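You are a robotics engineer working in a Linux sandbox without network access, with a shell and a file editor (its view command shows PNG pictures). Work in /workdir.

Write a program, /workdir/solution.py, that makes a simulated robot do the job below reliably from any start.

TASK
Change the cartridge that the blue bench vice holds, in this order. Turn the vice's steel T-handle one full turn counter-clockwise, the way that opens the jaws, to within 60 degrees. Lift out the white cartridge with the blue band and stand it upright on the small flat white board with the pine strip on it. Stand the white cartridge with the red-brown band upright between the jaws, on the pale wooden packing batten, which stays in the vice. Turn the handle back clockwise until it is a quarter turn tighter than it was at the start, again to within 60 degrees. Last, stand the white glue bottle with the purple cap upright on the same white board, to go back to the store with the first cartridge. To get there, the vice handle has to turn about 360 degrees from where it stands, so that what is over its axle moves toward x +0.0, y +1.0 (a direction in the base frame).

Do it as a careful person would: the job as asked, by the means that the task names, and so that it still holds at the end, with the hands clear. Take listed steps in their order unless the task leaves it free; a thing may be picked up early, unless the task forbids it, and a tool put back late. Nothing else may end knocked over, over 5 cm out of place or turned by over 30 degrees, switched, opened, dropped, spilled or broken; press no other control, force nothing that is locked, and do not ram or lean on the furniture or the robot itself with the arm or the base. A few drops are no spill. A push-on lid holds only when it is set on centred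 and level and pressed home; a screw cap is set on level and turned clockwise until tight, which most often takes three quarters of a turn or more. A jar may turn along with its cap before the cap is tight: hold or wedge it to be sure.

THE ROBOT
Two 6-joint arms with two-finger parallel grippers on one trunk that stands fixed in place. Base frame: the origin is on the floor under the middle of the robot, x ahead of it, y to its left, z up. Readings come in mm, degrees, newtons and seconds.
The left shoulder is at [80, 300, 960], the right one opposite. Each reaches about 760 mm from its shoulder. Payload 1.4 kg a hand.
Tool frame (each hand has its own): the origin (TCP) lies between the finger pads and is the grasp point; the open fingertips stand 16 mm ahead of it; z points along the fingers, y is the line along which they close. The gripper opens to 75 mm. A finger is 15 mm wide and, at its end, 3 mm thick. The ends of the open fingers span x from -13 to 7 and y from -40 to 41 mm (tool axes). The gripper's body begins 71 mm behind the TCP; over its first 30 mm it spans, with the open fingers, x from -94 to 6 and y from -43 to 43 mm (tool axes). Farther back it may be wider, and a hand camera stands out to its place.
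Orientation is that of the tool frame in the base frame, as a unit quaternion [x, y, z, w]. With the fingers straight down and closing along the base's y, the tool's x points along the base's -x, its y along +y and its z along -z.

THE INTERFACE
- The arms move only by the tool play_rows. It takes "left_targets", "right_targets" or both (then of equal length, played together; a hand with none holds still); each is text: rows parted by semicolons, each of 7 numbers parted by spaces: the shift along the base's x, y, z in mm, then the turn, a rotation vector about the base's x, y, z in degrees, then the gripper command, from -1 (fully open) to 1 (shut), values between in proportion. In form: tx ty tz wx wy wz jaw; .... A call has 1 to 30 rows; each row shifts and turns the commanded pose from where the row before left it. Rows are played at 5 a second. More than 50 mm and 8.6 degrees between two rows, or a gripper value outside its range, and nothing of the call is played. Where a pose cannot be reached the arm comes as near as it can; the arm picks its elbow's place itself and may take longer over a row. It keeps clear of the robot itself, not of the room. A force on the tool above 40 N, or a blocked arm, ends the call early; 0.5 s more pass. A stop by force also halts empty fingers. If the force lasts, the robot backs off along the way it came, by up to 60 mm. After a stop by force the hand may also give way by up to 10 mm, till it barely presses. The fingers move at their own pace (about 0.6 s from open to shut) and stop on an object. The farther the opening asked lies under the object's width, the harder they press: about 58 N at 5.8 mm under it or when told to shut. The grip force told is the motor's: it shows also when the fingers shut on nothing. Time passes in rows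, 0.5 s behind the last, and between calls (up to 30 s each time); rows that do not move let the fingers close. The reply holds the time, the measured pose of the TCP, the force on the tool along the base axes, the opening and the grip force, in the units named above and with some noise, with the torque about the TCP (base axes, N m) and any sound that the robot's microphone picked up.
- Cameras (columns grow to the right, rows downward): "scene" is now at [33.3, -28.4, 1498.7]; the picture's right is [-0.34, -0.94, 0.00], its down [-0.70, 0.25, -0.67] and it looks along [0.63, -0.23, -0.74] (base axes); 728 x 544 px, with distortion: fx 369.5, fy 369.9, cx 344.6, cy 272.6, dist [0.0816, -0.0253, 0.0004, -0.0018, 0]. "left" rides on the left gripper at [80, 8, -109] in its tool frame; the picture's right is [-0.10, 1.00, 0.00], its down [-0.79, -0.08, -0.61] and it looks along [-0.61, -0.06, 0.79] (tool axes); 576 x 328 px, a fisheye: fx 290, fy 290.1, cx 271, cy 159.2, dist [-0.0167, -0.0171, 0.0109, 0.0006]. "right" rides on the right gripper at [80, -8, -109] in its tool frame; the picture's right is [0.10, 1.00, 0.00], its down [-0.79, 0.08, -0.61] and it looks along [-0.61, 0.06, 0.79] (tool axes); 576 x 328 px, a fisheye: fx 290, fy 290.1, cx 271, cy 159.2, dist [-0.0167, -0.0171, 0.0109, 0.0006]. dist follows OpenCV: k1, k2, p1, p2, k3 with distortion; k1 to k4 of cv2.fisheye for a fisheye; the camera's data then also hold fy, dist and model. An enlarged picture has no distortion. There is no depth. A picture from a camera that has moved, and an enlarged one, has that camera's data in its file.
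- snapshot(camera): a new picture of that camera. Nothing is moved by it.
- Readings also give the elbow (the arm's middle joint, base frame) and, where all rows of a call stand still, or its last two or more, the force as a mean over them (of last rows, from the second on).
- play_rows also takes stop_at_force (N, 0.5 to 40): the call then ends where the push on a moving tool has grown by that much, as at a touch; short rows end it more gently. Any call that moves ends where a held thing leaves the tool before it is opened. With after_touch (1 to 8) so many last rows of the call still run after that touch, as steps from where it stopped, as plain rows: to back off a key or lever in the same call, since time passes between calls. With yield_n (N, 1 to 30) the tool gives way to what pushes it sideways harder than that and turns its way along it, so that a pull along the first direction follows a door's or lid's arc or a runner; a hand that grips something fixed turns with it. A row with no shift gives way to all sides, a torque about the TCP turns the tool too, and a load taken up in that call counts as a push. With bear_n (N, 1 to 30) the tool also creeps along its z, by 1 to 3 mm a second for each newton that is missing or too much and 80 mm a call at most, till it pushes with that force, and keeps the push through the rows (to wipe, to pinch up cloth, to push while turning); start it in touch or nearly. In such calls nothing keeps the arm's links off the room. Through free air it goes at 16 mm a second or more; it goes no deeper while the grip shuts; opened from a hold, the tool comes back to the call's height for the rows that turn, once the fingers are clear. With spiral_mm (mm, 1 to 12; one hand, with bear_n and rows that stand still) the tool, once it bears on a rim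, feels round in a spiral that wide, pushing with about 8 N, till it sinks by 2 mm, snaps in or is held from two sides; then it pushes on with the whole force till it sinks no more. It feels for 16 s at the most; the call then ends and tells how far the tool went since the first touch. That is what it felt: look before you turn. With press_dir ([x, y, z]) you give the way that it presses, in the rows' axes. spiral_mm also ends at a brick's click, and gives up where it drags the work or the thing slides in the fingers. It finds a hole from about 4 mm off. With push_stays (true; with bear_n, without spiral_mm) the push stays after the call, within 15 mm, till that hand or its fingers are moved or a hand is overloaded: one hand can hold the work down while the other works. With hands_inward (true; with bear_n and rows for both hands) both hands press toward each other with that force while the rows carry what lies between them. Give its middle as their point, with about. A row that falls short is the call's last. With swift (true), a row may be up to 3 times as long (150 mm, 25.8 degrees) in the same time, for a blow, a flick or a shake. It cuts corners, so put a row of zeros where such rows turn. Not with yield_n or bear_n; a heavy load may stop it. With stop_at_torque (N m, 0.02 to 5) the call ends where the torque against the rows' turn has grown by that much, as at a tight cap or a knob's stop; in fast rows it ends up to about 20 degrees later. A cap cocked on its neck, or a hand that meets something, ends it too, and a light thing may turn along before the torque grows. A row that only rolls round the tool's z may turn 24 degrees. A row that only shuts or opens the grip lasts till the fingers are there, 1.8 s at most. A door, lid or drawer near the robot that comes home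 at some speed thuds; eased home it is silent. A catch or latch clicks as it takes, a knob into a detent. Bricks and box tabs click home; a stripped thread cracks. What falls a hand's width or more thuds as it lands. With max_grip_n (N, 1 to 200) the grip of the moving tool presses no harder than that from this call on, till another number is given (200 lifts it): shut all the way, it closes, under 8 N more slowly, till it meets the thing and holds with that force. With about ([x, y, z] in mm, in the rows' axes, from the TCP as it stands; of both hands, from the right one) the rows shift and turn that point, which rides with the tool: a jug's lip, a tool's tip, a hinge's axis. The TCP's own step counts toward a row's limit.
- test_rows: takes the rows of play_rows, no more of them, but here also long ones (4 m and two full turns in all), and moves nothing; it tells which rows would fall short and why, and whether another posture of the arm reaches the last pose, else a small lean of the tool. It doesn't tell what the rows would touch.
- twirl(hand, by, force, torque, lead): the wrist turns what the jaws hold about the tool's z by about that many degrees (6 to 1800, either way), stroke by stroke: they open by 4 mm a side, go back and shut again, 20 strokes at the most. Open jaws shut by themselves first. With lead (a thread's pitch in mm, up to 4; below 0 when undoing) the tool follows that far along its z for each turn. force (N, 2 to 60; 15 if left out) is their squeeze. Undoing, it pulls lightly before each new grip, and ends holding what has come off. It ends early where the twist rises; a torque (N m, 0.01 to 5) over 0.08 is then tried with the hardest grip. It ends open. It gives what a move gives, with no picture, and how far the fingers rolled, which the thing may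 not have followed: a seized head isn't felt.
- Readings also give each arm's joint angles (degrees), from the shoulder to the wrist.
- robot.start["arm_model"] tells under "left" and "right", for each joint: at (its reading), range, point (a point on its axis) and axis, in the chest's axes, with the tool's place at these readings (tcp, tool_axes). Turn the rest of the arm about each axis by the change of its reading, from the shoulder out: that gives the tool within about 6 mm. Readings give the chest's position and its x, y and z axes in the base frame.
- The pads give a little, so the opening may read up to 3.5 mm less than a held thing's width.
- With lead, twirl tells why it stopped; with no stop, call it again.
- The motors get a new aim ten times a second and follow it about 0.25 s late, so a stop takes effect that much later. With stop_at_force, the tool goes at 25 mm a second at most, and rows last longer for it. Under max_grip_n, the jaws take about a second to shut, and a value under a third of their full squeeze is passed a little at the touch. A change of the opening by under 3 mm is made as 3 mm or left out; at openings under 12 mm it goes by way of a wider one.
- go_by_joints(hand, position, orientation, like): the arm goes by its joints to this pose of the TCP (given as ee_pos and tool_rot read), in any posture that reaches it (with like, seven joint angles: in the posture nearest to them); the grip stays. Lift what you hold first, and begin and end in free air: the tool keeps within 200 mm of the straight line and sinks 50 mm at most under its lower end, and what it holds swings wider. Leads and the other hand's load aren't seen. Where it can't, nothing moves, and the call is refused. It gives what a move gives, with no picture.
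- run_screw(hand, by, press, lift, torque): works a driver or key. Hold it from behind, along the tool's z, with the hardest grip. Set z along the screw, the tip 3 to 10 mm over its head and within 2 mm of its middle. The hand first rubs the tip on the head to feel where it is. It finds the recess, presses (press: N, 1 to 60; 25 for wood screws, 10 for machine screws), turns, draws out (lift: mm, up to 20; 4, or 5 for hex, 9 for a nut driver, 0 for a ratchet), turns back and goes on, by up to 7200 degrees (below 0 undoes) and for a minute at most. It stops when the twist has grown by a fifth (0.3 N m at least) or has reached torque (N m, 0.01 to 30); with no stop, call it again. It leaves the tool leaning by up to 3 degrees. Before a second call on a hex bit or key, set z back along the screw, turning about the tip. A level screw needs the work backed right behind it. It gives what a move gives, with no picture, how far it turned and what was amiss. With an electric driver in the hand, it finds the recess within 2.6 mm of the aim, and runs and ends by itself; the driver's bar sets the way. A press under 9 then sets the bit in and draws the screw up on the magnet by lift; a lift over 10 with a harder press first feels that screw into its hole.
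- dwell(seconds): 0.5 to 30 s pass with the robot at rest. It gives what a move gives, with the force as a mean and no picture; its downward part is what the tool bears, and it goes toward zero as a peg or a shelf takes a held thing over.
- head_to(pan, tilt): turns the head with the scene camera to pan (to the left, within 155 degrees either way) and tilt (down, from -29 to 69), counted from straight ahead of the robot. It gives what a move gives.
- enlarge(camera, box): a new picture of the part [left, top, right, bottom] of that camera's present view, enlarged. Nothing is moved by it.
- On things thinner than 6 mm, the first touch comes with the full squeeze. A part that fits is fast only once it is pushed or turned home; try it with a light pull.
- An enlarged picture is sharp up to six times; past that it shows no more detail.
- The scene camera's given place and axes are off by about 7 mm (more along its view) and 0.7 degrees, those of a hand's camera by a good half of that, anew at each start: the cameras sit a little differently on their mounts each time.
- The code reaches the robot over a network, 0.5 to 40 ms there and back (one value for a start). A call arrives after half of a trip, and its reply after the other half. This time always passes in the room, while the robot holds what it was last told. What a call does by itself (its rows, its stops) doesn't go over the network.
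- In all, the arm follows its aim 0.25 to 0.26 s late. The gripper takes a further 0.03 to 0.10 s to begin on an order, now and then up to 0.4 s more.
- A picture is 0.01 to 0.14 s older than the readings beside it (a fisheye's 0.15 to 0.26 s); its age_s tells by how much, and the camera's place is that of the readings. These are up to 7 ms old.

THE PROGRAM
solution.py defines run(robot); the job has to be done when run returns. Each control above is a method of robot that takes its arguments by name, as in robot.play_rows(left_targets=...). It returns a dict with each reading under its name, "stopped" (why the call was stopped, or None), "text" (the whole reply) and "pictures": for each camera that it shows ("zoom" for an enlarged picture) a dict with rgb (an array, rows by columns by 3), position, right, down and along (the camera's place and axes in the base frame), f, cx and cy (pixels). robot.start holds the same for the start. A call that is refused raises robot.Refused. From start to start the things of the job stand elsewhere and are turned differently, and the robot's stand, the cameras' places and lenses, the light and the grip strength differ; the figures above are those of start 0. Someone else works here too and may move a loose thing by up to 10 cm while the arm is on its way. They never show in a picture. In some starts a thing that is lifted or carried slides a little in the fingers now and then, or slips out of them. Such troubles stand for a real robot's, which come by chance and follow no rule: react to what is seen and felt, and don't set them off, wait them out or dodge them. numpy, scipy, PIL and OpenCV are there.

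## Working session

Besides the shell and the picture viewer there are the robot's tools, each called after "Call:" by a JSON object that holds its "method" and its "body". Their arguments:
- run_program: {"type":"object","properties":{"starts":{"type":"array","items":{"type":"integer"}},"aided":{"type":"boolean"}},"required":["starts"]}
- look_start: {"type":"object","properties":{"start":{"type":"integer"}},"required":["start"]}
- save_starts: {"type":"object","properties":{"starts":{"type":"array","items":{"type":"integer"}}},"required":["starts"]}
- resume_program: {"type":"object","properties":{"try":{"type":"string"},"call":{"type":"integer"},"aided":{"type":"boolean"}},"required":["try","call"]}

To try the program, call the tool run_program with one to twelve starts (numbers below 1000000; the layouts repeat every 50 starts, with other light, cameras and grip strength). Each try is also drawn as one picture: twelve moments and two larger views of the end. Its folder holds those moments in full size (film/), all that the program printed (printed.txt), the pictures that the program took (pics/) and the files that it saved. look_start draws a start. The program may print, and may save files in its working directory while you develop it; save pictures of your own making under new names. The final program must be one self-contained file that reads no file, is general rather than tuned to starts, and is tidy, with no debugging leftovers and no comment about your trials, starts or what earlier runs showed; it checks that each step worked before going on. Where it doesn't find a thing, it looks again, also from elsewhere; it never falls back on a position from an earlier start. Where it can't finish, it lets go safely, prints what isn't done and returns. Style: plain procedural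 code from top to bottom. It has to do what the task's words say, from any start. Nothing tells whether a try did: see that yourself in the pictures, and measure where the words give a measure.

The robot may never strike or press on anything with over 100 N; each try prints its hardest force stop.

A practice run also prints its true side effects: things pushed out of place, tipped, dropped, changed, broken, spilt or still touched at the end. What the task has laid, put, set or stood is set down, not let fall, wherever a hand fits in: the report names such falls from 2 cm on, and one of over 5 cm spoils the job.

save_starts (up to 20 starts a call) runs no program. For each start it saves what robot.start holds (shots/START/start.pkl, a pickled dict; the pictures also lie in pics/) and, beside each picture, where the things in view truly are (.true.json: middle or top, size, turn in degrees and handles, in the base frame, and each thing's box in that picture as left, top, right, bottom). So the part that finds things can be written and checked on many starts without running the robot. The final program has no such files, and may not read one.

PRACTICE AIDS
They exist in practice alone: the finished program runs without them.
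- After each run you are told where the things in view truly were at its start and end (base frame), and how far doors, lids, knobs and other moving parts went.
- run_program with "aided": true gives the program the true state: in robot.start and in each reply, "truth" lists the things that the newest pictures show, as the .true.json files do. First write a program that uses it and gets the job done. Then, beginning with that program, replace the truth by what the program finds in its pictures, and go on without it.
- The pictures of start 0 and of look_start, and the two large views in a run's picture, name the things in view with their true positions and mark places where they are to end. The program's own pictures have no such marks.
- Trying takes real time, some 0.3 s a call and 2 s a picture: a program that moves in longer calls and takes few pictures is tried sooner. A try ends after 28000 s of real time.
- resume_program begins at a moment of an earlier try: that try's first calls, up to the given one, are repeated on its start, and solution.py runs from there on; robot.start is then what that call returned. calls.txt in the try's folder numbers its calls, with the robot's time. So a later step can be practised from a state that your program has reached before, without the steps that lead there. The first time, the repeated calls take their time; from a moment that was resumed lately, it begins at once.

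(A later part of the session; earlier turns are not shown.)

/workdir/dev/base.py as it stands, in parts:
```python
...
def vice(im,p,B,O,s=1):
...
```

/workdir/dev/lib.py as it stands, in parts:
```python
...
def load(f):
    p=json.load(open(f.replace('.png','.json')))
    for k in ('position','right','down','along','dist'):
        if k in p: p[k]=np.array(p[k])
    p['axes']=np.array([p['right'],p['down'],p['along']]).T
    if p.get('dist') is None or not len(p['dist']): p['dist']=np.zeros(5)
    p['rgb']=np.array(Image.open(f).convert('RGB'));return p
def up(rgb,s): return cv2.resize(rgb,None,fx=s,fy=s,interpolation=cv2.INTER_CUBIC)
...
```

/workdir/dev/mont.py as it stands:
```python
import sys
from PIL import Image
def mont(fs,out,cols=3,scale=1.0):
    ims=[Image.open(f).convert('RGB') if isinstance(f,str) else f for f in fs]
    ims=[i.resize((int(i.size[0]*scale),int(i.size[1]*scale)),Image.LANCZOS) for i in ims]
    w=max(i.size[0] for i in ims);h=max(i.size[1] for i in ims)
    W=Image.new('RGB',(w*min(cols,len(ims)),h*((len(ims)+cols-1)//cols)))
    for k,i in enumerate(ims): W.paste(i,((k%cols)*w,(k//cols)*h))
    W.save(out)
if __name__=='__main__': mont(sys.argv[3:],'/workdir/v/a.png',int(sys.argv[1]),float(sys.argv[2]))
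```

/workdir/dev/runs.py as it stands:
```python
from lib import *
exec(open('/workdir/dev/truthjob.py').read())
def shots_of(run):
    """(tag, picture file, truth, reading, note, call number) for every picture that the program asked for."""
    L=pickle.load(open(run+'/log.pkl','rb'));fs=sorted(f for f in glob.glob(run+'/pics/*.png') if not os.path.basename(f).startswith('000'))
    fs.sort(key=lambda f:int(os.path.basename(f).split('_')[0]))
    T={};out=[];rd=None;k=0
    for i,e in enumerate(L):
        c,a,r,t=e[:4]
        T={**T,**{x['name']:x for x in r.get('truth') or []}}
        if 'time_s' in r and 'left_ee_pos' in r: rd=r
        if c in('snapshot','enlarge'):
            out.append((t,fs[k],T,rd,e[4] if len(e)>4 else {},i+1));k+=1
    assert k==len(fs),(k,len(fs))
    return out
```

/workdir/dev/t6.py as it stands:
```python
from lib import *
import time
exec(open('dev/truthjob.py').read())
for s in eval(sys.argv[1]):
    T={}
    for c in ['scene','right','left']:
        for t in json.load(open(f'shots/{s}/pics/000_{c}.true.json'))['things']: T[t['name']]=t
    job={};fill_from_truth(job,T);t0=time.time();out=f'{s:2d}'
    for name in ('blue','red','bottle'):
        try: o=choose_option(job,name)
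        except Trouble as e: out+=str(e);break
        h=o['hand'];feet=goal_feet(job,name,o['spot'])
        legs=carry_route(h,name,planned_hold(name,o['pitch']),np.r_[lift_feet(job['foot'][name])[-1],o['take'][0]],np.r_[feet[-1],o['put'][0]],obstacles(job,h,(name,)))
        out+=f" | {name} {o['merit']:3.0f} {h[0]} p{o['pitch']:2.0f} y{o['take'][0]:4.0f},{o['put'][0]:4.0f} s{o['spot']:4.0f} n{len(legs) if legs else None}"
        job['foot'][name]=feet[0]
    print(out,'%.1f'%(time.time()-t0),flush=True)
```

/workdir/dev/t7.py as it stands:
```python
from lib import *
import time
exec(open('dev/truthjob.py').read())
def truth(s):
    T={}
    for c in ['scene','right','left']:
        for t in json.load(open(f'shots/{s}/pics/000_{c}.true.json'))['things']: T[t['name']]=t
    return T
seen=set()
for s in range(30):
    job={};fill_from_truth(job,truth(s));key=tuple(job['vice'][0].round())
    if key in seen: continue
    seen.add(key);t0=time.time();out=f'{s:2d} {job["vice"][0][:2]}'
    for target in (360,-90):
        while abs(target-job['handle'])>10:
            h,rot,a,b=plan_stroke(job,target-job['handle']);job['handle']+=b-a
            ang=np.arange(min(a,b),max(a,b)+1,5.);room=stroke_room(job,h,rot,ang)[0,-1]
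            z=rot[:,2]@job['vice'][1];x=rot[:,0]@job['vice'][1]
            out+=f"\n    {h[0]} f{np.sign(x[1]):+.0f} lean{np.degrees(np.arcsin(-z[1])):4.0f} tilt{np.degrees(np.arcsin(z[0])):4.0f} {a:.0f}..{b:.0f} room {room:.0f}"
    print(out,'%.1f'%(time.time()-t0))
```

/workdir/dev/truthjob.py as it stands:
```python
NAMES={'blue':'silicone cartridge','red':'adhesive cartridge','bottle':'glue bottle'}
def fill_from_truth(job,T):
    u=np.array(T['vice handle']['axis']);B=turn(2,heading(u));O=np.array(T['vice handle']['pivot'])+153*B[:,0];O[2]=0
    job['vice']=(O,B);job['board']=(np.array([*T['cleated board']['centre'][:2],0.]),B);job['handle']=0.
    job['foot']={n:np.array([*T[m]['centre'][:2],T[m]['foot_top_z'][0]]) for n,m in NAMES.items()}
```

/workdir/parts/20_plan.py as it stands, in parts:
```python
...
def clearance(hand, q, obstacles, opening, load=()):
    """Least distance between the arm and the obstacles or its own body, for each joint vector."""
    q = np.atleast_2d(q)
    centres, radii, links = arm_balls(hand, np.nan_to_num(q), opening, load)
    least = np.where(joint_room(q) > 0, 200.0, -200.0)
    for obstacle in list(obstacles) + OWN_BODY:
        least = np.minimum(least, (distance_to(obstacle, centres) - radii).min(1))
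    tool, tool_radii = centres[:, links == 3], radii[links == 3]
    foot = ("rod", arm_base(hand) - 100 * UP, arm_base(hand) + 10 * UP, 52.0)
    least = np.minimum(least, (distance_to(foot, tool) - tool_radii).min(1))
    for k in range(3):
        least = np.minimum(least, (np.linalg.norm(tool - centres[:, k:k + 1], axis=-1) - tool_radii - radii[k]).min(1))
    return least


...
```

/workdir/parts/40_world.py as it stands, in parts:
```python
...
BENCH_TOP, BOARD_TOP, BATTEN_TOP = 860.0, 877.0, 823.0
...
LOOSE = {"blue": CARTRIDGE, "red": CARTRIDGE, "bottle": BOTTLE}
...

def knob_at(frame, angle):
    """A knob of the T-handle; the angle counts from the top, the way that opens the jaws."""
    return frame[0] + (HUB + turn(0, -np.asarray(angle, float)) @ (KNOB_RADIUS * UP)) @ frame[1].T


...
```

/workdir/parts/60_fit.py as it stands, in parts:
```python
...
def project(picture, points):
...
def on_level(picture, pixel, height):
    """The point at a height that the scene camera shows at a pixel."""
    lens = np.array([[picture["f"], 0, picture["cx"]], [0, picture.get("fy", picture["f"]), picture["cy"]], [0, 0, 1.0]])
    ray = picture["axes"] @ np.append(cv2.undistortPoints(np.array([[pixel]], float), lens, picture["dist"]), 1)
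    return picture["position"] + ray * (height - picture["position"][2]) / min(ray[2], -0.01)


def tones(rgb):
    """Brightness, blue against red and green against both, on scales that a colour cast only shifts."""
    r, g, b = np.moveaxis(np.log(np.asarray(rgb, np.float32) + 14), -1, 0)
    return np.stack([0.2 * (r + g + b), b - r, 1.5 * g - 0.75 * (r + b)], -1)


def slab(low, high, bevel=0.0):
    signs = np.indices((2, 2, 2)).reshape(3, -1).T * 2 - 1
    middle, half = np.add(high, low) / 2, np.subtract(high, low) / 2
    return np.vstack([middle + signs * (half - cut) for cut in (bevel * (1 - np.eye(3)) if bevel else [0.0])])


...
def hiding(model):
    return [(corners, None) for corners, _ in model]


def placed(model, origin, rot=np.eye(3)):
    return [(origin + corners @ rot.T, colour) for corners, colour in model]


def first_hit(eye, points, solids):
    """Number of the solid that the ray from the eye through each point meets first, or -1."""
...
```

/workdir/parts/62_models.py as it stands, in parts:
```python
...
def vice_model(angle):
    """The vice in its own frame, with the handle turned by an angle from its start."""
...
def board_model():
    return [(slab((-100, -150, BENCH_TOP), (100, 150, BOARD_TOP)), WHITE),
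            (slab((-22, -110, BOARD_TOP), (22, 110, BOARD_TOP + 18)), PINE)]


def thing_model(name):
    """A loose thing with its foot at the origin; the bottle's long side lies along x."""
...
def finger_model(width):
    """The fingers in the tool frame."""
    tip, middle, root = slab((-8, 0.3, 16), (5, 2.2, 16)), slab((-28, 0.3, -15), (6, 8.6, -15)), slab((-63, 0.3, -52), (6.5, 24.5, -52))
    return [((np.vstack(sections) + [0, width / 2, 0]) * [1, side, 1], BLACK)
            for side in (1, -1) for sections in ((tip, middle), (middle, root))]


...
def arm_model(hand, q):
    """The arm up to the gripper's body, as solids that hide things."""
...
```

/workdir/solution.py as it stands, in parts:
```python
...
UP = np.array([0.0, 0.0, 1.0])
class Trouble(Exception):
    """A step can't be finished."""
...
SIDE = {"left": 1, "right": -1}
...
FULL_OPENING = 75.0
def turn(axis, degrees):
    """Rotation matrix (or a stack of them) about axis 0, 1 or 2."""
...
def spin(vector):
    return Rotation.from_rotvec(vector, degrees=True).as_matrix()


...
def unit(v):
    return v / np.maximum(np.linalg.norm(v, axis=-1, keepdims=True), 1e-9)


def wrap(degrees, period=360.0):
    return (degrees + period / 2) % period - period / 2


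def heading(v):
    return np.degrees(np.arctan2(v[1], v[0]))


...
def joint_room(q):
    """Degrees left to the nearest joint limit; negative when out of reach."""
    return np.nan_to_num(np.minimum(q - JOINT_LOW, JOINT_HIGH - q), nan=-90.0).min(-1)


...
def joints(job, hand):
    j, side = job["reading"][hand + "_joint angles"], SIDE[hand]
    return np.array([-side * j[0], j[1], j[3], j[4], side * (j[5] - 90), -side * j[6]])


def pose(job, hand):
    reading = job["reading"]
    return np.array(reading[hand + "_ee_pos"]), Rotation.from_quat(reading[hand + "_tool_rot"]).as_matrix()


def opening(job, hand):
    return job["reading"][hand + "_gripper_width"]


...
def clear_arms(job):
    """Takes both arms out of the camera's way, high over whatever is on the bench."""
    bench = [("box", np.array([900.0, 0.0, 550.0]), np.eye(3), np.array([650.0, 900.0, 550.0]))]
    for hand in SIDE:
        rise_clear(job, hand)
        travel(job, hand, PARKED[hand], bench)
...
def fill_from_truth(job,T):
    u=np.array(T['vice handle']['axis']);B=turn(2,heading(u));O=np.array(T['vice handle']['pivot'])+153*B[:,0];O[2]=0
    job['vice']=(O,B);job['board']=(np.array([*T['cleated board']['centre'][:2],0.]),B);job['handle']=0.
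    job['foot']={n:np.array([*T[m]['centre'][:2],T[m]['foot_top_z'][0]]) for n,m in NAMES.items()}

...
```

```bash
cd /workdir; echo "    job['bottle yaw']=T['glue bottle']['yaw']" >> dev/truthjob.py; (python3 dev/t6.py 'range(0,15)' > /tmp/a.txt 2>&1 &) ; python3 dev/t6.py 'range(15,30)' > /tmp/b.txt 2>&1; sleep 5; cat /tmp/a.txt /tmp/b.txt
```

```text
 0 | blue  52 r p24 y -19,  -0 s   0 n1 | red  25 r p32 y  25, -20 s   1 n2 | bottle  37 r p34 y  71, -34 s 105 n1 11.3
 1 | blue  49 r p16 y -22, -15 s-105 n2 | red  45 r p24 y -12, -23 s   1 n2 | bottle  41 r p34 y  83,   3 s  55 n2 13.0
 2 | blue  25 l p 0 y -40,  -2 s   0 n1 | red  47 r p 8 y  61,  18 s   1 n1 | bottle  37 l p34 y  58, -35 s 105 n2 3.4
 3 | blue  47 l p 8 y -32,   6 s   0 n1 | red  46 l p 8 y  23, -32 s   1 n1 | bottle  44 l p34 y  22, -34 s 105 n2 3.3
 4 | blue  44 l p 8 y -31,  31 s   0 n1 | red  48 r p16 y  52,  27 s   1 n1 | bottle  40 l p34 y  60, -31 s 105 n2 4.4
 5 | blue  49 r p16 y -19, -13 s-105 n2 | red  51 r p24 y  32, -20 s   1 n1 | bottle  36 r p34 y  34,   3 s  55 n2 11.5
 6 | blue  49 r p16 y  21,  20 s -55 n1 | red  48 l p16 y -13, -48 s   1 n2 | bottle  36 l p34 y -71, -21 s 105 n2 8.1
 7 | blue  51 r p24 y -38, -31 s -55 n1 | red  48 r p24 y  11, -17 s   1 n1 | bottle  39 r p34 y -58, -13 s 105 n2 11.3
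 8 | blue  51 r p24 y -28, -24 s -55 n2 | red  37 r p16 y -35,  -7 s   1 n2 | bottle  27 r p34 y  15,  -6 s 105 n1 13.3
 9 | blue  50 r p24 y -13,  -4 s   0 n1 | red  29 r p40 y  74,  -7 s   1 n2 | bottle  39 r p28 y -31, -52 s 105 n2 14.3
10 | blue  50 r p24 y -10,  -9 s -55 n1 | red  48 r p24 y  28, -26 s   1 n1 | bottle  42 r p34 y  10,   8 s 105 n1 9.8
11 | blue  49 l p16 y -31,  -5 s   0 n1 | red  46 l p16 y -28, -16 s   1 n2 | bottle  45 l p28 y  -3, -31 s 105 n2 4.6
12 | blue  51 r p24 y -18, -10 s -55 n1 | red  50 r p24 y  28, -19 s   1 n1 | bottle  42 r p34 y  -7,   6 s 105 n2 5.9
13 | blue  43 l p 8 y -28,  11 s   0 n1 | red  46 l p 8 y   4, -28 s   1 n1 | bottle  43 l p34 y  35, -28 s 105 n1 2.0
14 | blue  46 r p24 y -32,   8 s 105 n1 | red  30 r p40 y  68, -33 s   1 n2 | bottle  32 r p28 y -31, -42 s -55 n2 13.6
15 | blue  24 l p 0 y -40, -23 s   0 n1 | red  45 r p 8 y  54,  18 s   1 n1 | bottle  42 l p34 y  39, -28 s 105 n1 3.8
16 | blue  43 l p 8 y -28, -13 s -55 n1 | red  45 l p 8 y  13, -28 s   1 n2 | bottle  34 l p34 y -38, -30 s  55 n2 4.4
17 | blue  51 r p24 y  29,  10 s -55 n1 | red  49 l p16 y -17, -48 s   1 n1 | bottle  25 l p28 y  -8, -29 s 105 n1 5.0
18 | blue  49 r p16 y -19, -13 s-105 n2 | red  52 r p24 y  28, -20 s   1 n1 | bottle  16 r p34 y   9,   3 s  55 n2 11.0
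19 | blue  35 l p 0 y -35,  -3 s   0 n1 | red  44 l p 8 y   5, -20 s   1 n2 | bottle  42 l p34 y -49, -29 s 105 n2 4.3
20 | blue  50 r p24 y -32, -19 s -55 n1 | red  51 r p24 y  30, -37 s  -1 n2 | bottle  25 r p34 y  16,   1 s 105 n1 12.4
21 | blue  24 l p 0 y -40,  -5 s   0 n1 | red  41 r p 0 y  60,  33 s   1 n2 | bottle  36 l p34 y -76, -23 s 105 n1 5.5
22 | blue  50 r p24 y -32, -20 s -55 n1 | red  46 r p24 y -19, -37 s  -1 n3 | bottle  36 r p28 y -55,  -1 s 105 n2 29.3
23 | blue  30 r p 0 y  41,  25 s   0 n1 | red  27 r p 8 y  39,  18 s   1 n3 | bottle  45 l p28 y  16, -28 s 105 n1 8.5
24 | blue  52 r p40 y -32, -11 s   0 n1 | red  32 r p24 y -22, -33 s   1 n2 | bottle  40 r p28 y   5, -58 s 105 n1 13.3
25 | blue  36 l p 0 y -39,  12 s -55 n1 | red  47 r p 8 y  59,  22 s   1 n2 | bottle  43 l p34 y -47, -28 s  55 n2 4.0
26 | blue  52 r p24 y -25,  -7 s   0 n1 | red  18 r p24 y -18, -26 s   1 n2 | bottle  37 r p34 y  64, -33 s 105 n1 12.5
27 | blue  49 r p16 y  21,  13 s -55 n2 | red  47 l p16 y -11, -48 s   1 n1 | bottle  39 l p34 y -12, -20 s 105 n1 4.2
28 | blue  50 r p24 y -13,  -3 s   0 n1 | red  24 r p 8 y -33, -29 s   1 n2 | bottle  38 r p34 y  12, -51 s 105 n2 11.9
29 | blue  51 r p24 y -28, -24 s -55 n1 | red  48 r p24 y  -6, -22 s   1 n2 | bottle  33 r p34 y -50,  -6 s 105 n1 11.9
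```

```bash
cd /workdir; python3 dev/t7.py
```

```text
 0 [ 461. -460.]
    r f+1 lean   0 tilt   0 0..90 room 26
    r f+1 lean   0 tilt   0 -90..90 room 26
    r f+1 lean   0 tilt   0 -90..0 room 26
    r f+1 lean   0 tilt   0 0..-90 room 26
    r f+1 lean   0 tilt   0 90..-90 room 26
    r f+1 lean   0 tilt   0 90..-90 room 26 5.4
 1 [ 411. -460.]
    r f+1 lean   0 tilt   0 0..50 room 24
    r f+1 lean -20 tilt  -0 -130..50 room 21
    r f+1 lean -20 tilt  -0 -130..0 room 21
    r f+1 lean -20 tilt  -0 0..-130 room 21
    r f+1 lean -20 tilt  -0 50..-130 room 21
    r f+1 lean   0 tilt   0 50..-90 room 24 5.2
 2 [ 686.2 -105.8]
    r f+1 lean  20 tilt   0 0..90 room 27
    r f+1 lean  20 tilt   0 -90..95 room 24
    r f+1 lean  20 tilt   0 -85..0 room 27
    r f+1 lean  20 tilt   0 0..-85 room 27
    r f+1 lean  20 tilt   0 95..-85 room 25
    r f+1 lean  20 tilt   0 95..-90 room 24 4.0
 3 [651.2 -69.8]
    r f+1 lean  10 tilt   0 0..90 room 26
    r f+1 lean  10 tilt   0 -90..90 room 25
    r f+1 lean  10 tilt   0 -90..0 room 25
    r f+1 lean  10 tilt   0 0..-90 room 25
    r f+1 lean  10 tilt   0 90..-90 room 25
    r f+1 lean  10 tilt   0 90..-90 room 25 4.9
 4 [616.2 -34.8]
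    r f+1 lean   0 tilt   0 0..90 room 26
    r f+1 lean   0 tilt   0 -90..90 room 26
    r f+1 lean   0 tilt   0 -90..0 room 26
    r f+1 lean   0 tilt   0 0..-90 room 26
    r f+1 lean   0 tilt   0 90..-90 room 26
    r f+1 lean   0 tilt   0 90..-90 room 26 5.6
 6 [ 511. -210.]
    r f-1 lean  -0 tilt   0 0..90 room 26
    r f-1 lean  -0 tilt   0 -90..90 room 26
    r f+1 lean   0 tilt   0 -90..0 room 26
    r f+1 lean   0 tilt   0 0..-90 room 26
    r f-1 lean  -0 tilt   0 90..-90 room 26
    r f-1 lean  -0 tilt   0 90..-90 room 26 6.7
 7 [ 361. -560.]
    r f+1 lean   0 tilt   0 0..60 room 34
    r f+1 lean -10 tilt  -0 -120..85 room 21
    r f+1 lean   0 tilt   0 -95..0 room 23
    r f+1 lean   0 tilt   0 0..-95 room 23
    r f+1 lean -10 tilt  -0 85..-95 room 23
    r f+1 lean -10 tilt  -0 85..-90 room 23 3.5
 8 [ 411. -510.]
    r f+1 lean   0 tilt   0 0..45 room 27
    r f+1 lean -20 tilt  -0 -135..60 room 21
    r f+1 lean -10 tilt  -0 -120..0 room 21
    r f+1 lean -10 tilt  -0 0..-120 room 21
    r f+1 lean -20 tilt  -0 60..-135 room 21
    r f+1 lean   0 tilt   0 45..-90 room 26 4.3
10 [ 461. -510.]
    r f+1 lean   0 tilt   0 0..90 room 26
    r f+1 lean   0 tilt   0 -90..90 room 26
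    r f+1 lean   0 tilt   0 -90..0 room 26
    r f+1 lean   0 tilt   0 0..-90 room 26
    r f+1 lean   0 tilt   0 90..-90 room 26
    r f+1 lean   0 tilt   0 90..-90 room 26 4.5
13 [686.2 -34.8]
    r f+1 lean  30 tilt   0 0..95 room 27
    r f+1 lean  30 tilt   0 -85..95 room 25
    r f+1 lean  30 tilt   0 -85..0 room 25
    r f+1 lean  30 tilt   0 0..-85 room 25
    r f+1 lean  30 tilt   0 95..-55 room 27
    r f+1 lean  30 tilt   0 125..-90 room 17 4.9
14 [ 361. -510.]
    r f+1 lean   0 tilt   0 0..30 room 22
    r f+1 lean -30 tilt  -0 -150..30 room 16
    r f+1 lean -30 tilt  -0 -150..-110 room 17
    r f+1 lean   0 tilt   0 -110..0 room 21
    r f+1 lean   0 tilt   0 0..-110 room 21
    r f+1 lean -30 tilt  -0 -110..-150 room 17
    r f+1 lean -30 tilt  -0 30..-150 room 16
    r f+1 lean   0 tilt   0 30..-90 room 22 5.5
```

View /workdir/runs/009_start2/film.png

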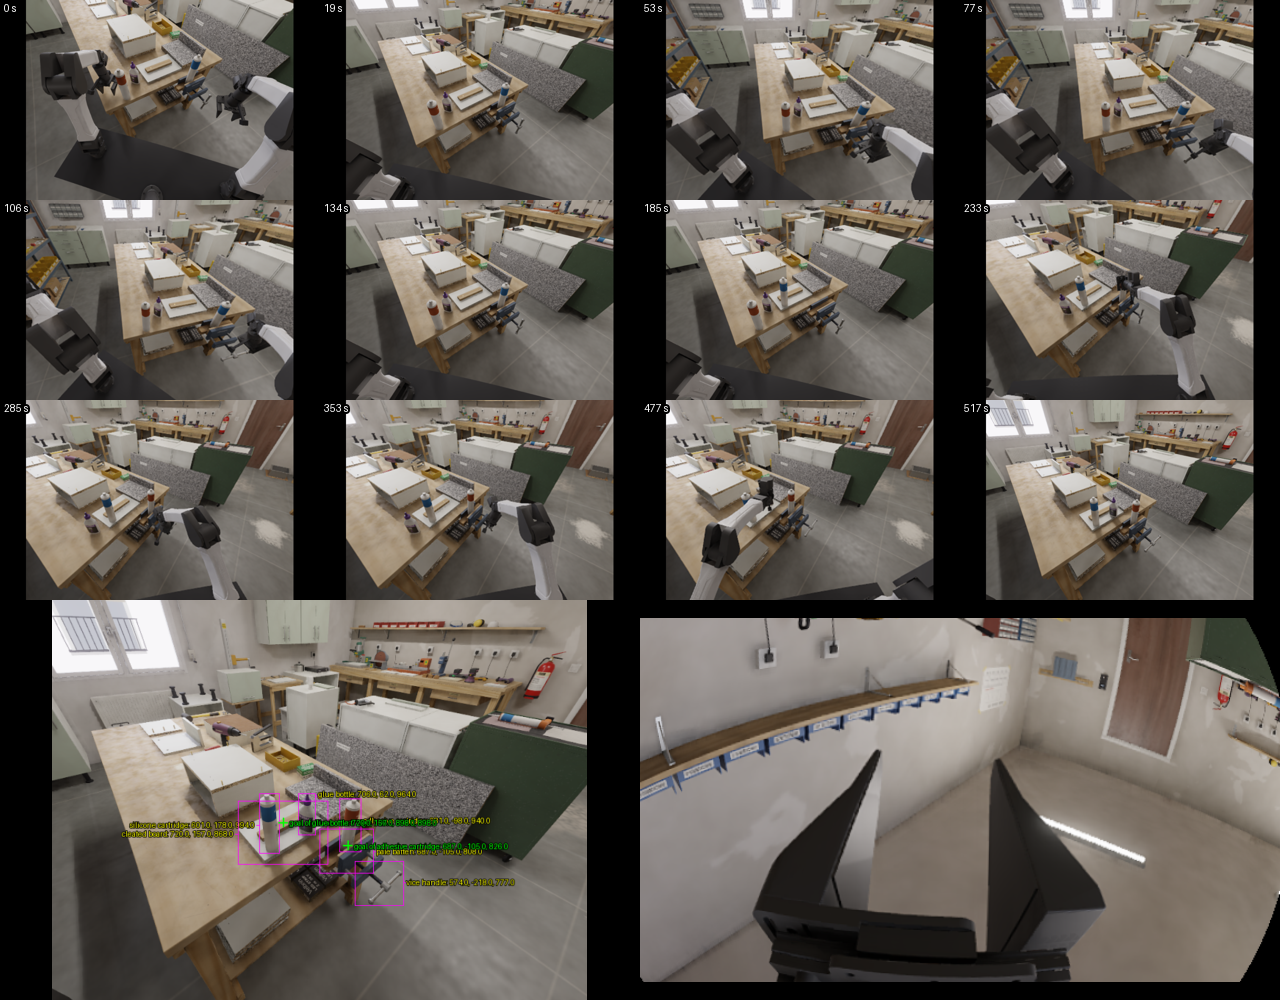

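```bash
cd /workdir; python3 - <<'E'
import pickle,numpy as np
s=pickle.load(open('shots/2/start.pkl','rb'))
print([k for k in s])
print(s['text'][:1500] if 'text' in s else None)
for c,p in s['pictures'].items(): print(c,{k:(type(v).__name__, getattr(v,'shape',v) if k=='rgb' else v) for k,v in p.items()})
for n in range(30):
    s=pickle.load(open(f'shots/{n}/start.pkl','rb'));print(n,s['head pan, tilt'],end='; ')
E
cat dev/v13.py | head -60; ls -t dev | head -8
```

```text
['stopped', 'text', 'time_s', 'left_ee_pos', 'left_tool_rot', 'left_ft_force', 'left_ft_torque', 'left_gripper_width', 'left_grasp_force', 'left_joint angles', 'left_elbow', 'right_ee_pos', 'right_tool_rot', 'right_ft_force', 'right_ft_torque', 'right_gripper_width', 'right_grasp_force', 'right_joint angles', 'right_elbow', 'chest position', 'chest axes', 'head pan, tilt', 'pictures', 'arm_model']
time_s: 0.0
left_ee_pos: [379.1, 410.0, 885.9]
left_tool_rot: [0.0, 1.0, -0.002, 0.005]
left_ft_force: [0.0, -0.1, 0.8]
left_ft_torque: [0.0, 0.02, 0.01]
left_gripper_width: 75.0
left_grasp_force: 0.1
left_joint angles: [-17.0, 25.9, 0.0, 94.2, 59.4, 89.6, -17.0]
left_elbow: [188.9, 339.9, 1198.0]
right_ee_pos: [398.5, -302.3, 884.3]
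right_tool_rot: [0.0, 1.0, -0.003, 0.003]
right_ft_force: [0.5, 0.0, 0.7]
right_ft_torque: [-0.02, 0.0, 0.05]
right_gripper_width: 75.0
right_grasp_force: 0.1
right_joint angles: [-0.2, 26.8, 0.0, 93.3, 59.6, 90.3, -0.2]
right_elbow: [199.0, -300.2, 1196.0]
chest position: [-0.1, 0.1, 960.0]
chest axes: [[1.0, 0.0, 0.0], [0.0, 1.0, 0.0], [0.0, 0.0, 1.0]]
head pan, tilt: [14.8, 57.0]
scene {'position': ('ndarray', array([  25.9,   19. , 1486.2])), 'right': ('ndarray', array([ 0.2555, -0.9668,  0.    ])), 'down': ('ndarray', array([-0.8113, -0.2144, -0.5439])), 'along': ('ndarray', array([ 0.5259,  0.1389, -0.8391])), 'f': ('float', 312.7), 'cx': ('float', 344.6), 'cy': ('float', 272.6), 'fy': ('float', 313.1), 'dist': ('ndarray', array([ 0.0816, -0.0253,  0.0004, -0.0018,  0.    ])), 'model': ('str', 'radial'), 'age_s': ('float', 0.104), 'rgb': ('ndarray', (544, 728, 3))}
right {'position': ('ndarray', array([ 317.8, -310.1,  993.7])), 'right': ('ndarray', array([-0.097 ,  0.9953, -0.0062])), 'down': ('ndarray', array([0.7822, 0.0801, 0.6178])), 'along': ('ndarray', array([ 0.6154,  0.0552, -0.7862])), 'f': ('float', 290.0), 'cx': ('float', 271.0), 'cy': ('float', 159.2), 'fy': ('float', 290.1), 'dist': ('ndarray', array([-0.0167, -0.0171,  0.0109,  0.0006])), 'model': ('str', 'fisheye'), 'age_s': ('float', 0.198), 'rgb': ('ndarray', (328, 576, 3))}
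left {'position': ('ndarray', array([297.9, 418.2, 994.1])), 'right': ('ndarray', array([ 0.0982,  0.9951, -0.0014])), 'down': ('ndarray', array([ 0.7795, -0.076 ,  0.6218])), 'along': ('ndarray', array([ 0.6186, -0.0622, -0.7832])), 'f': ('float', 290.0), 'cx': ('float', 271.0), 'cy': ('float', 159.2), 'fy': ('float', 290.1), 'dist': ('ndarray', array([-0.0167, -0.0171,  0.0109,  0.0006])), 'model': ('str', 'fisheye'), 'age_s': ('float', 0.226), 'rgb': ('ndarray', (328, 576, 3))}
0 [-19.7, 48.1]; 1 [-34.7, 45.6]; 2 [14.8, 57.0]; 3 [9.7, 47.9]; 4 [1.2, 50.0]; 5 [-22.5, 48.0]; 6 [2.2, 50.5]; 7 [-36.1, 52.9]; 8 [-36.2, 45.7]; 9 [-26.1, 44.0]; 10 [-26.2, 55.2]; 11 [1.3, 45.3]; 12 [-25.8, 51.9]; 13 [5.4, 52.2]; 14 [-27.0, 57.9]; 15 [-3.0, 41.6]; 16 [9.3, 42.4]; 17 [1.1, 58.1]; 18 [-18.3, 50.8]; 19 [10.4, 48.9]; 20 [-35.0, 51.8]; 21 [1.0, 40.6]; 22 [-40.9, 46.9]; 23 [0.6, 43.1]; 24 [-41.1, 41.7]; 25 [-1.6, 46.4]; 26 [-33.9, 51.3]; 27 [-7.1, 60.7]; 28 [-27.9, 45.7]; 29 [-23.3, 60.3]; from shape import *
X=pickle.load(open('dev/handfit0.pkl','rb'))+pickle.load(open('dev/handfit1.pkl','rb'))
def J6(hand,q):
    J=jac(hand,q);J[:3]*=1000*np.pi/180;return J
for r in RUNS:
    hand='right'
    Y=[x for x in X if x['r']==r and x['hand']==hand and x['quality']>.42]
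    A=[np.eye(6)/np.array([1.5,1.5,1.5,2,2,2])[:,None]];b=[np.zeros(6)]
    for x in Y:
        w=1/np.array([2,2,2,.6,.6,.6]) if x['n']=='handle' else 1/np.array([3,3,3,2,2,20])
        A.append(J6(hand,x['q'])*w[:,None]);b.append(-x['p'][:6]*w)
    d=np.linalg.lstsq(np.vstack(A),np.hstack(b),rcond=None)[0]
    print(r[-7:],d,*['%s%s'%(x['n'][:3],((x['p'][:6]+J6(hand,x['q'])@d)[:3]@x['rot']).round().astype(int)) for x in Y if x['n']!='handle'])
# reading against my FK
for x in X[::25]: print(link_frames(x['hand'],x['q'])[3][0]-x['tcp'],spin_between(link_frames(x['hand'],x['q'])[3][1],x['rot']))
truthjob.py
v15.py
v14.py
v13.py
v12.py
v11.py
handfit0.pkl
handfit1.pkl
```

```bash
cd /workdir; cat > parts/64_look.py <<'E'

# ---------------------------------------------------------------- looking
# Places are kept as the scene camera sees them. A hand's camera tells how its own readings differ from that:
# an error is the shift (mm) and the turn (degrees) by which things seem displaced to the hand.

HEAD = np.array([30.0, 0.0, 1495.0])
GOOD_FIT, FAIR_FIT = 0.42, 0.34
CLOSE_BLURS, HAND_BLURS = (8.0, 4.0, 2.0, 1.2), (6.0, 3.0, 1.5, 1.0)
MARKS = {"blue": (BAND_BLUE, 175.0), "red": (BAND_RED, 175.0), "bottle": (PURPLE, 145.0)}  # colour and its height


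def picture_in(reply, camera, shift):
    picture = dict(reply["pictures"][camera])
    picture["axes"] = np.array([picture["right"], picture["down"], picture["along"]]).T
    picture["position"] = picture["position"] + shift
    picture["dist"] = np.array(picture.get("dist", np.zeros(5)))
    return picture


def face(job, point):
    ray = point - HEAD
    act(job, "head_to", pan=float(heading(ray)), tilt=float(min(np.degrees(np.arctan2(-ray[2], np.hypot(*ray[:2]))), 68)))


def overviews(job):
    """Wide pictures of the work place: first straight at it, then from farther round to either side."""
    for pan in (0.0, 35.0, -35.0):
        face(job, turn(2, pan) @ job["middle"])
        yield picture_in(act(job, "snapshot", camera="scene"), "scene", job["mount"]["scene"])


def close_up(job, point, half_width):
    face(job, point)
    lens = job["robot"].start["pictures"]["scene"]
    half = min(half_width / np.linalg.norm(point - HEAD) * lens["f"], 300) * np.array([1, 0.75])
    box = [int(x) for side in (-1, 1) for x in (lens["cx"], lens["cy"]) + side * half]
    return picture_in(act(job, "enlarge", camera="scene", box=box), "zoom", job["mount"]["scene"])


def known_things(job, without):
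    solids = []
    if "vice" in job:
        solids += placed([(slab((45, -350, 800), (700, 700, 825)), PINE)], *job["vice"])
        solids += [] if without == "vice" else placed(vice_model(job["handle"]), *job["vice"])
    if "board" in job and without != "board":
        solids += placed(board_model(), *job["board"])
    for name, foot in job["foot"].items():
        solids += [] if name == without else placed(thing_model(name), foot, turn(2, job["bottle yaw"]))
    return solids


def own_hand(job, hand):
    return placed(hiding(finger_model(opening(job, hand))) + PALM, *pose(job, hand))


def scenery(job, without):
    """What the scene camera sees around a thing."""
    return known_things(job, without) + [solid for hand in SIDE for solid in arm_model(hand, joints(job, hand))]


def best_fit(picture, build, seeds, spread, around, blurs):
    return max((fit(picture, build, seed, spread, around, blurs) for seed in seeds), key=lambda result: result[1])


def frame_at(p):
    return np.array([p[0], p[1], 0.0]), turn(2, p[2])


def has_colour(rgb, colour):
    return np.linalg.norm((tones(rgb) - tones(colour))[..., 1:], axis=-1) < 0.45


def shows_mark(picture, name, model, around):
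    """Whether the picture has a thing's band or cap where the fitted model shows it."""
    corners = model[1][0]
    points = np.vstack([corners.mean(0) + share * (corners - corners.mean(0)) for share in (0.3, 0.5, 0.7)])
    columns, rows = np.round(project(picture, points)).astype(int).T
    seen = (first_hit(picture["position"], points, model + around) == 1) & (columns >= 0) & (rows >= 0)
    seen &= (rows < picture["rgb"].shape[0]) & (columns < picture["rgb"].shape[1])
    return seen.sum() > 5 and has_colour(picture["rgb"][rows[seen], columns[seen]], MARKS[name][0]).mean() > 0.4


def likely_feet(job, picture, name):
    """Places within reach where patches of a thing's colour would have it stand, the largest patch first."""
    colour, height = MARKS[name]
    patches = cv2.morphologyEx(np.uint8(has_colour(cv2.blur(picture["rgb"], (2, 2), anchor=(0, 0)), colour)),
                               cv2.MORPH_CLOSE, np.ones((3, 3)))
    _, _, stats, centres = cv2.connectedComponentsWithStats(patches)
    feet = []
    for area, centre in sorted(zip(stats[1:, cv2.CC_STAT_AREA], centres[1:]), key=lambda patch: -patch[0])[:30]:
        batten, board, bench = (on_level(picture, centre, level + height) - height * UP
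                                for level in (BATTEN_TOP, BOARD_TOP, BENCH_TOP))
        if "vice" not in job or lies_within(job["vice"], batten, (30, 130)):
            foot = batten
        else:
            foot = board if "board" in job and lies_within(job["board"], board, (100, 150)) else bench
        if area >= 8 and foot[0] > 100 and np.hypot(*foot[:2]) < 1000 and all(np.linalg.norm(foot - f) > 30 for f in feet):
            feet.append(foot)
    return feet[:5]


def stands_at(job, name, foot):
    """Looks closely for a thing near a place, and notes where it stands if it is there."""
    picture, around = close_up(job, foot + 110 * UP, 190), scenery(job, name)

    def build(p):
        return placed(thing_model(name), foot + [p[0], p[1], 0], turn(2, p[2]))

    seeds = [(0, 0, yaw) for yaw in ((0, 45, 90, 135) if name == "bottle" else (0,))]
    p, quality = best_fit(picture, build, seeds, (10, 10, 15), around, CLOSE_BLURS)
    note('stands', name, foot, p, quality, shows_mark(picture, name, build(p), around)) #DEBUG
    if quality < FAIR_FIT or not shows_mark(picture, name, build(p), around):
        return False
    job["foot"][name] = foot + [p[0], p[1], 0]
    if name == "bottle":
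        job["bottle yaw"] = p[2]
    return True


def see_thing(job, name):
    """Finds a standing thing, first where it was last; tells whether it did."""
    last = job["foot"].pop(name, None)
    if last is not None and stands_at(job, name, last):
        return True
    return any(stands_at(job, name, foot) for picture in overviews(job) for foot in likely_feet(job, picture, name))


def find_vice(job):
    """Finds the vice round the cartridge that it holds, and the scene camera's true height by it."""
    if not see_thing(job, "blue"):
        raise Trouble("the vice with the blue-band cartridge isn't in sight")
    foot = job["foot"]["blue"]
    picture, around = close_up(job, foot - 70 * unit(foot * [1, 1, 0]), 280), hiding(scenery(job, "vice"))

    def build(p):
        return placed(vice_model(p[4]), p[:3], turn(2, p[3]))

    seeds = [(foot[0], foot[1], 0, heading(foot) + yaw, 0) for yaw in range(-80, 81, 20)]
    p = best_fit(picture, build, seeds, (16, 16, 6, 8, 1), around, CLOSE_BLURS[:3])[0]
    seeds = [(*p[:4], angle) for angle in range(-90, 90, 30)]
    p, quality = best_fit(picture, build, seeds, (6, 6, 7, 2, 12), around, CLOSE_BLURS)
    note('vice', p, quality) #DEBUG
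    if quality < GOOD_FIT:
        raise Trouble("the vice can't be made out")
    job["mount"]["scene"] = job["mount"]["scene"] - p[2] * UP
    job["vice"], job["handle"] = frame_at(p[[0, 1, 3]]), wrap(p[4], 180)
    job["middle"] = job["vice"][0] + job["vice"][1] @ [100, 200, 900]


def see_handle(job):
    """Reads the handle's angle; of its two like ends, the one nearer to the reckoned angle counts."""
    origin, rot = job["vice"]
    picture, around = close_up(job, origin + rot @ [-90, 0, 800], 220), scenery(job, "vice")

    def build(p):
        return placed(vice_model(p[3]), origin + p[:3], rot)

    seeds = [(0, 0, 0, job["handle"] + angle) for angle in range(-90, 90, 30)]
    p, quality = best_fit(picture, build, seeds, (3, 3, 3, 12), around, CLOSE_BLURS[1:])
    note('handle', job["handle"], p, quality) #DEBUG
    if quality < FAIR_FIT:
        raise Trouble("the handle can't be made out")
    job["handle"] += wrap(p[3] - job["handle"], 180)


def board_lies_at(job, guess):
    picture = close_up(job, np.array([guess[0], guess[1], BOARD_TOP]), 260)
    p, quality = fit(picture, lambda p: placed(board_model(), *frame_at(p)), guess, (10, 10, 3), scenery(job, "board"), CLOSE_BLURS)
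    note('board', guess, p, quality) #DEBUG
    if quality >= GOOD_FIT:
        facing = heading(job["vice"][1][:, 0])
        job["board"] = frame_at((p[0], p[1], facing + wrap(p[2] - facing, 180)))
    return quality >= GOOD_FIT


def see_board(job):
    """Finds the board, first where it was last, then anywhere on the bench near the vice."""
    if "board" in job and board_lies_at(job, (*job["board"][0][:2], heading(job["board"][1][:, 0]))):
        return
    origin, rot = job["vice"]
    for picture in overviews(job):
        for yaws in ((0,), (-35, 35, 90)):
            seeds = [(*(origin + rot @ [190, along, 0])[:2], heading(rot[:, 0]) + yaw)
                     for along in range(-80, 400, 100) for yaw in yaws]
            guess = best_fit(picture, lambda p: placed(board_model(), *frame_at(p)), seeds, (40, 40, 10),
                             scenery(job, "board"), (4.0, 2.0, 1.0))[0]
            if board_lies_at(job, guess):
                return
    raise Trouble("the white board isn't in sight")


def see_mount(job, hand):
    """How far the hand's camera sits from its given place, in the tool frame, by where it shows the fingers."""
    picture, (tcp, rot) = picture_in(job["reading"], hand, np.zeros(3)), pose(job, hand)
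    fingers = finger_model(opening(job, hand))
    p, quality = fit(picture, lambda p: placed(fingers, tcp + rot @ p, rot), (0, 0, 0), (3, 3, 3),
                     placed(PALM, tcp, rot), (4.0, 2.0, 1.0))
    return -p if quality > FAIR_FIT else np.zeros(3)


def see_by_hand(job, hand, name, build, seeds, spread, error):
    """Fits the model build(value) along with the hand's error, near the given one.

    Returns the error and the value, or None where the picture doesn't show the thing."""
    reply = act(job, "snapshot", camera=hand)
    tcp, rot = pose(job, hand)
    picture = picture_in(reply, hand, rot @ job["mount"][hand])

    def displaced(model, p):
        return placed(placed(model, p[:3] - tcp), tcp, spin(p[3:6]))

    def whole(p):
        return displaced(build(p[6]), p)

    around = own_hand(job, hand) + displaced(known_things(job, name), error)
    p, quality = best_fit(picture, whole, [(*error, seed) for seed in seeds], (11, 11, 11, 3, 3, 3, spread), around, HAND_BLURS)
    note('hand', hand, name, p, quality, name in MARKS and shows_mark(picture, name, whole(p), around)) #DEBUG
    if quality < FAIR_FIT or name in MARKS and not shows_mark(picture, name, whole(p), around):
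        return None
    return p[:6], p[6]


def see_held(job, hand, name, foot, offset):
    """How far a hand's readings put a held thing's foot from where the scene camera shows it; the old offset if it doesn't."""
    picture = close_up(job, foot - offset + 40 * UP, 200)
    around = known_things(job, name) + placed(arm_model(hand, joints(job, hand)) + own_hand(job, hand), -offset)
    p, quality = fit(picture, lambda p: placed(thing_model(name), foot - p[:3], spin([p[3], p[4], 0])),
                     (*offset, 0, 0), (8, 8, 8, 2, 2), around, CLOSE_BLURS)
    note('held', hand, name, offset, p, quality) #DEBUG
    return p[:3] if quality >= GOOD_FIT else offset
E
python3 - <<'E'
import re
p='/workdir/parts/40_world.py';s=open(p).read()
s=s.replace('''def knob_at(frame, angle):''','''def lies_within(frame, point, half_sizes):
    return bool(np.all(np.abs((point - frame[0]) @ frame[1])[:2] < half_sizes))


def knob_at(frame, angle):''')
open(p,'w').write(s)
p='/workdir/parts/20_plan.py';s=open(p).read()
s=s.replace("least = np.where(joint_room(q) > 0, 200.0, -200.0)","least = np.full(len(q), 200.0)")
open(p,'w').write(s)
E
cat > dev/dbg.py <<'E'

import pickle,time
LOG=[];NOTES=[]
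np.set_printoptions(precision=1,suppress=True,linewidth=200)
def fmt(x):
    if isinstance(x,(float,np.floating)): return '%.2f'%x
    if isinstance(x,tuple) and len(x) and all(isinstance(y,(int,float,np.floating)) for y in x): return str(np.array(x,float))
    return str(x)
def note(*a):
    NOTES.append((len(LOG),a))
    with open('notes.txt','a') as f: f.write('%d '%len(LOG)+' '.join(fmt(x) for x in a)+'\n')
_act=act
def act(job,control,**k):
    r=_act(job,control,**k)
    state={a:(dict(b) if isinstance(b,dict) else b) for a,b in job.items() if a not in('robot','reading')}
    LOG.append((control,k,{a:b for a,b in r.items() if a!='pictures'},None,state))
    if r.get('stopped'): note('STOP',r['stopped'])
    if r.get('sound') or 'thud' in r.get('text',''): note('SOUND',[l for l in r['text'].split('\n') if 'sound' in l.lower() or 'thud' in l])
    return r
_run=run
def run(robot):
    t0=time.process_time()
    try: _run(robot)
    finally:
        note('cpu',time.process_time()-t0);pickle.dump(LOG,open('log.pkl','wb'));pickle.dump(NOTES,open('notes.pkl','wb'))
E
cat > dev/e6.py <<'E'
def run(robot):
    job = dict(robot=robot, reading=robot.start, foot={}, jaw={hand: FULL_OPENING for hand in SIDE},
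               push={hand: (np.zeros(3), np.zeros(3)) for hand in SIDE})
    job["bottle yaw"]=0.
    job["mount"] = {"scene": np.zeros(3), **{hand: see_mount(job, hand) for hand in SIDE}}
    job["middle"] = turn(2, robot.start["head pan, tilt"][0]) @ [550.0, 0.0, 900.0]
    try:
        clear_arms(job)
        find_vice(job);see_board(job)
        for name in LOOSE:
            if not see_thing(job,name): print('not found',name)
        see_handle(job)
        note('END',job['vice'][0],heading(job['vice'][1][:,0]),job['handle'],job['board'][0],heading(job['board'][1][:,0]),job['foot'],job['bottle yaw'])
    except Trouble as e: print(e)
E
cat > dev/build.sh <<'E'
#!/bin/sh
cd /workdir; cat parts/[1-8]*.py $1 dev/dbg.py > solution.py; python3 -c "import ast;ast.parse(open('solution.py').read())"
E
echo 'def note(*a): print(*a)' >> dev/lib.py
sh dev/build.sh dev/e6.py
cat > dev/t20.py <<'E'
from runs import *
import time
ims=[]
for run in sorted(glob.glob('runs/009_*')):
    S=shots_of(run);tag,f,T,rd,_,_=S[0];pic=load(f);job={};fill_from_truth(job,S[3][2]);true=job['foot']
    out=run[-7:]
    for n in LOOSE:
        F=likely_feet({} if n=='blue' else job,pic,n);out+=' | '+n+' '+' '.join('%.0f'%np.linalg.norm(x-true[n]) for x in F)
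    print(out)
E
python3 dev/t20.py
```

```text
_start1 | blue  | red 8 | bottle 8
start11 | blue  | red 11 | bottle 13
start13 | blue  | red 15 | bottle 
start15 | blue  | red 14 | bottle 19
_start2 | blue  | red 14 | bottle 2
start20 | blue  | red 16 | bottle 16
start23 | blue  | red 10 | bottle 19
start26 | blue  | red 13 | bottle 3
start28 | blue  | red 28 | bottle 16
_start6 | blue  | red 7 | bottle 7
_start7 | blue  | red 25 | bottle 2
_start9 | blue  | red 9 | bottle 15
```

```bash
cd /workdir; cat > dev/t21.py <<'E'
from runs import *
ims=[]
for run in sorted(glob.glob('runs/009_*')):
    S=shots_of(run);tag,f,T,rd,_,_=S[0];pic=load(f);job={};fill_from_truth(job,S[3][2]);true=job['foot']
    out=run[-7:]
    for n in LOOSE:
        c=project(pic,true[n]+MARKS[n][1]*UP).round().astype(int)
        crop=pic['rgb'][c[1]-25:c[1]+25,c[0]-25:c[0]+25];t=tones(crop)[...,1:]
        d=np.linalg.norm(t-tones(MARKS[n][0])[1:],axis=-1);k=np.argsort(d.ravel())[:60]
        out+=' | %s %s %.2f'%(n,np.array2string(t.reshape(-1,2)[k].mean(0),precision=2),d.ravel()[k].mean())
        if n=='blue': ims.append(Image.fromarray(up(crop,5)))
    print(out)
print([np.array2string(tones(m[0]),precision=2) for m in MARKS.values()])
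mont(ims,6).save('v/a.png')
E
python3 dev/t21.py; cat dev/mont.py
```

```text
_start1 | blue [0.9  0.23] 0.54 | red [-1.25 -0.12] 0.15 | bottle [ 0.17 -0.75] 0.36
start11 | blue [0.85 0.2 ] 0.60 | red [-1.25 -0.14] 0.14 | bottle [ 0.13 -0.7 ] 0.42
start13 | blue [0.82 0.2 ] 0.63 | red [-1.27 -0.13] 0.14 | bottle [-0.01 -0.58] 0.60
start15 | blue [0.95 0.16] 0.53 | red [-1.16 -0.18] 0.19 | bottle [ 0.17 -0.69] 0.41
_start2 | blue [0.94 0.2 ] 0.52 | red [-1.22 -0.15] 0.15 | bottle [ 0.16 -0.71] 0.40
start20 | blue [0.89 0.19] 0.57 | red [-1.31 -0.21] 0.05 | bottle [ 0.1  -0.76] 0.39
start23 | blue [0.86 0.18] 0.61 | red [-1.32 -0.23] 0.04 | bottle [ 0.06 -0.73] 0.43
start26 | blue [0.87 0.19] 0.59 | red [-1.26 -0.13] 0.14 | bottle [ 0.14 -0.78] 0.35
start28 | blue [0.84 0.19] 0.62 | red [-1.31 -0.16] 0.09 | bottle [ 0.05 -0.71] 0.46
_start6 | blue [0.88 0.16] 0.59 | red [-1.23 -0.17] 0.13 | bottle [ 0.16 -0.73] 0.38
_start7 | blue [0.9  0.19] 0.56 | red [-1.26 -0.15] 0.13 | bottle [ 0.12 -0.65] 0.47
_start9 | blue [0.96 0.16] 0.52 | red [-1.25 -0.17] 0.12 | bottle [ 0.22 -0.77] 0.32
['[2.75 1.4  0.44]', '[ 2.66 -1.33 -0.24]', '[ 2.78  0.35 -1.06]']
import sys
from PIL import Image
def mont(fs,out,cols=3,scale=1.0):
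    ims=[Image.open(f).convert('RGB') if isinstance(f,str) else f for f in fs]
    ims=[i.resize((int(i.size[0]*scale),int(i.size[1]*scale)),Image.LANCZOS) for i in ims]
    w=max(i.size[0] for i in ims);h=max(i.size[1] for i in ims)
    W=Image.new('RGB',(w*min(cols,len(ims)),h*((len(ims)+cols-1)//cols)))
    for k,i in enumerate(ims): W.paste(i,((k%cols)*w,(k//cols)*h))
    W.save(out)
if __name__=='__main__': mont(sys.argv[3:],'/workdir/v/a.png',int(sys.argv[1]),float(sys.argv[2]))Traceback (most recent call last):
    format = EXTENSION[ext]
             ~~~~~~~~~^^^^^
KeyError: ''

The above exception was the direct cause of the following exception:

Traceback (most recent call last):
  File "/workdir/dev/t21.py", line 14, in <module>
    mont(ims,6).save('v/a.png')
    ~~~~^^^^^^^
  File "/workdir/dev/mont.py", line 9, in mont
    W.save(out)
    ~~~~~~^^^^^
ValueError: unknown file extension: 
```

```bash
cd /workdir; cat > dev/t21.py <<'E'
from runs import *
R={}
for run in sorted(glob.glob('runs/009_*')):
    S=shots_of(run)
    for tag,f,T,rd,nt,_ in S:
        if tag.endswith('stands') or tag.endswith('near'):
            n=tag.split()[0];pic=load(f);t=T[NAMES[n]];foot=np.array([*t['centre'][:2],t['foot_top_z'][0]])
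            m=has=np.linalg.norm(tones(pic['rgb'])[...,1:]-{'blue':(.9,.2),'red':(-1.25,-.2),'bottle':(.15,-.75)}[n],axis=-1)<.5
            k,lab,st,ce=cv2.connectedComponentsWithStats(np.uint8(m))
            c=project(pic,foot+MARKS[n][1]*UP)
            if k<2: continue
            sc=st[1:,4]/(1+(np.linalg.norm(ce[1:]-c,axis=1)/40)**2);i=sc.argmax()+1
            if st[i,4]<60: continue
            mm=cv2.erode(np.uint8(lab==i),np.ones((3,3)))>0
            if mm.sum()<20: continue
            R.setdefault((n,tag.split()[1]),[]).append(np.r_[np.median(pic['rgb'][mm],0),np.median(tones(pic['rgb'][mm]),0)])
np.set_printoptions(precision=2)
for k,v in R.items():
    v=np.array(v);print(k,len(v),'med',np.median(v,0),'\n    min',v.min(0),'max',v.max(0))
E
python3 dev/t21.py
```

```text
('blue', 'stands') 24 med [25.5  53.   77.    2.48  0.83  0.16] 
    min [18.   38.   58.    2.34  0.75  0.13] max [34.   66.   99.    2.58  0.93  0.21]
('red', 'stands') 32 med [88.5  36.   15.    2.38 -1.23 -0.15] 
    min [68.   25.   10.    2.25 -1.32 -0.19] max [102.    44.    23.     2.48  -1.11  -0.1 ]
('bottle', 'stands') 25 med [60.   36.   71.    2.53  0.12 -0.68] 
    min [49.   26.   51.    2.4   0.04 -0.76] max [74.   47.   86.    2.64  0.22 -0.64]
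('blue', 'near') 23 med [25.   46.   64.    2.43  0.62  0.07] 
    min [12.   21.   32.    2.13  0.53  0.02] max [41.   65.   90.    2.6   0.81  0.13]
('red', 'near') 24 med [68.75 30.5  17.    2.34 -0.94 -0.23] 
    min [40.   13.    6.    2.05 -1.21 -0.28] max [118.    56.    39.     2.61  -0.81  -0.08]
('bottle', 'near') 32 med [41.   25.5  43.5   2.35  0.04 -0.51] 
    min [18.   11.   17.    2.03 -0.07 -0.61] max [ 87.    62.   102.     2.74   0.17  -0.36]
```

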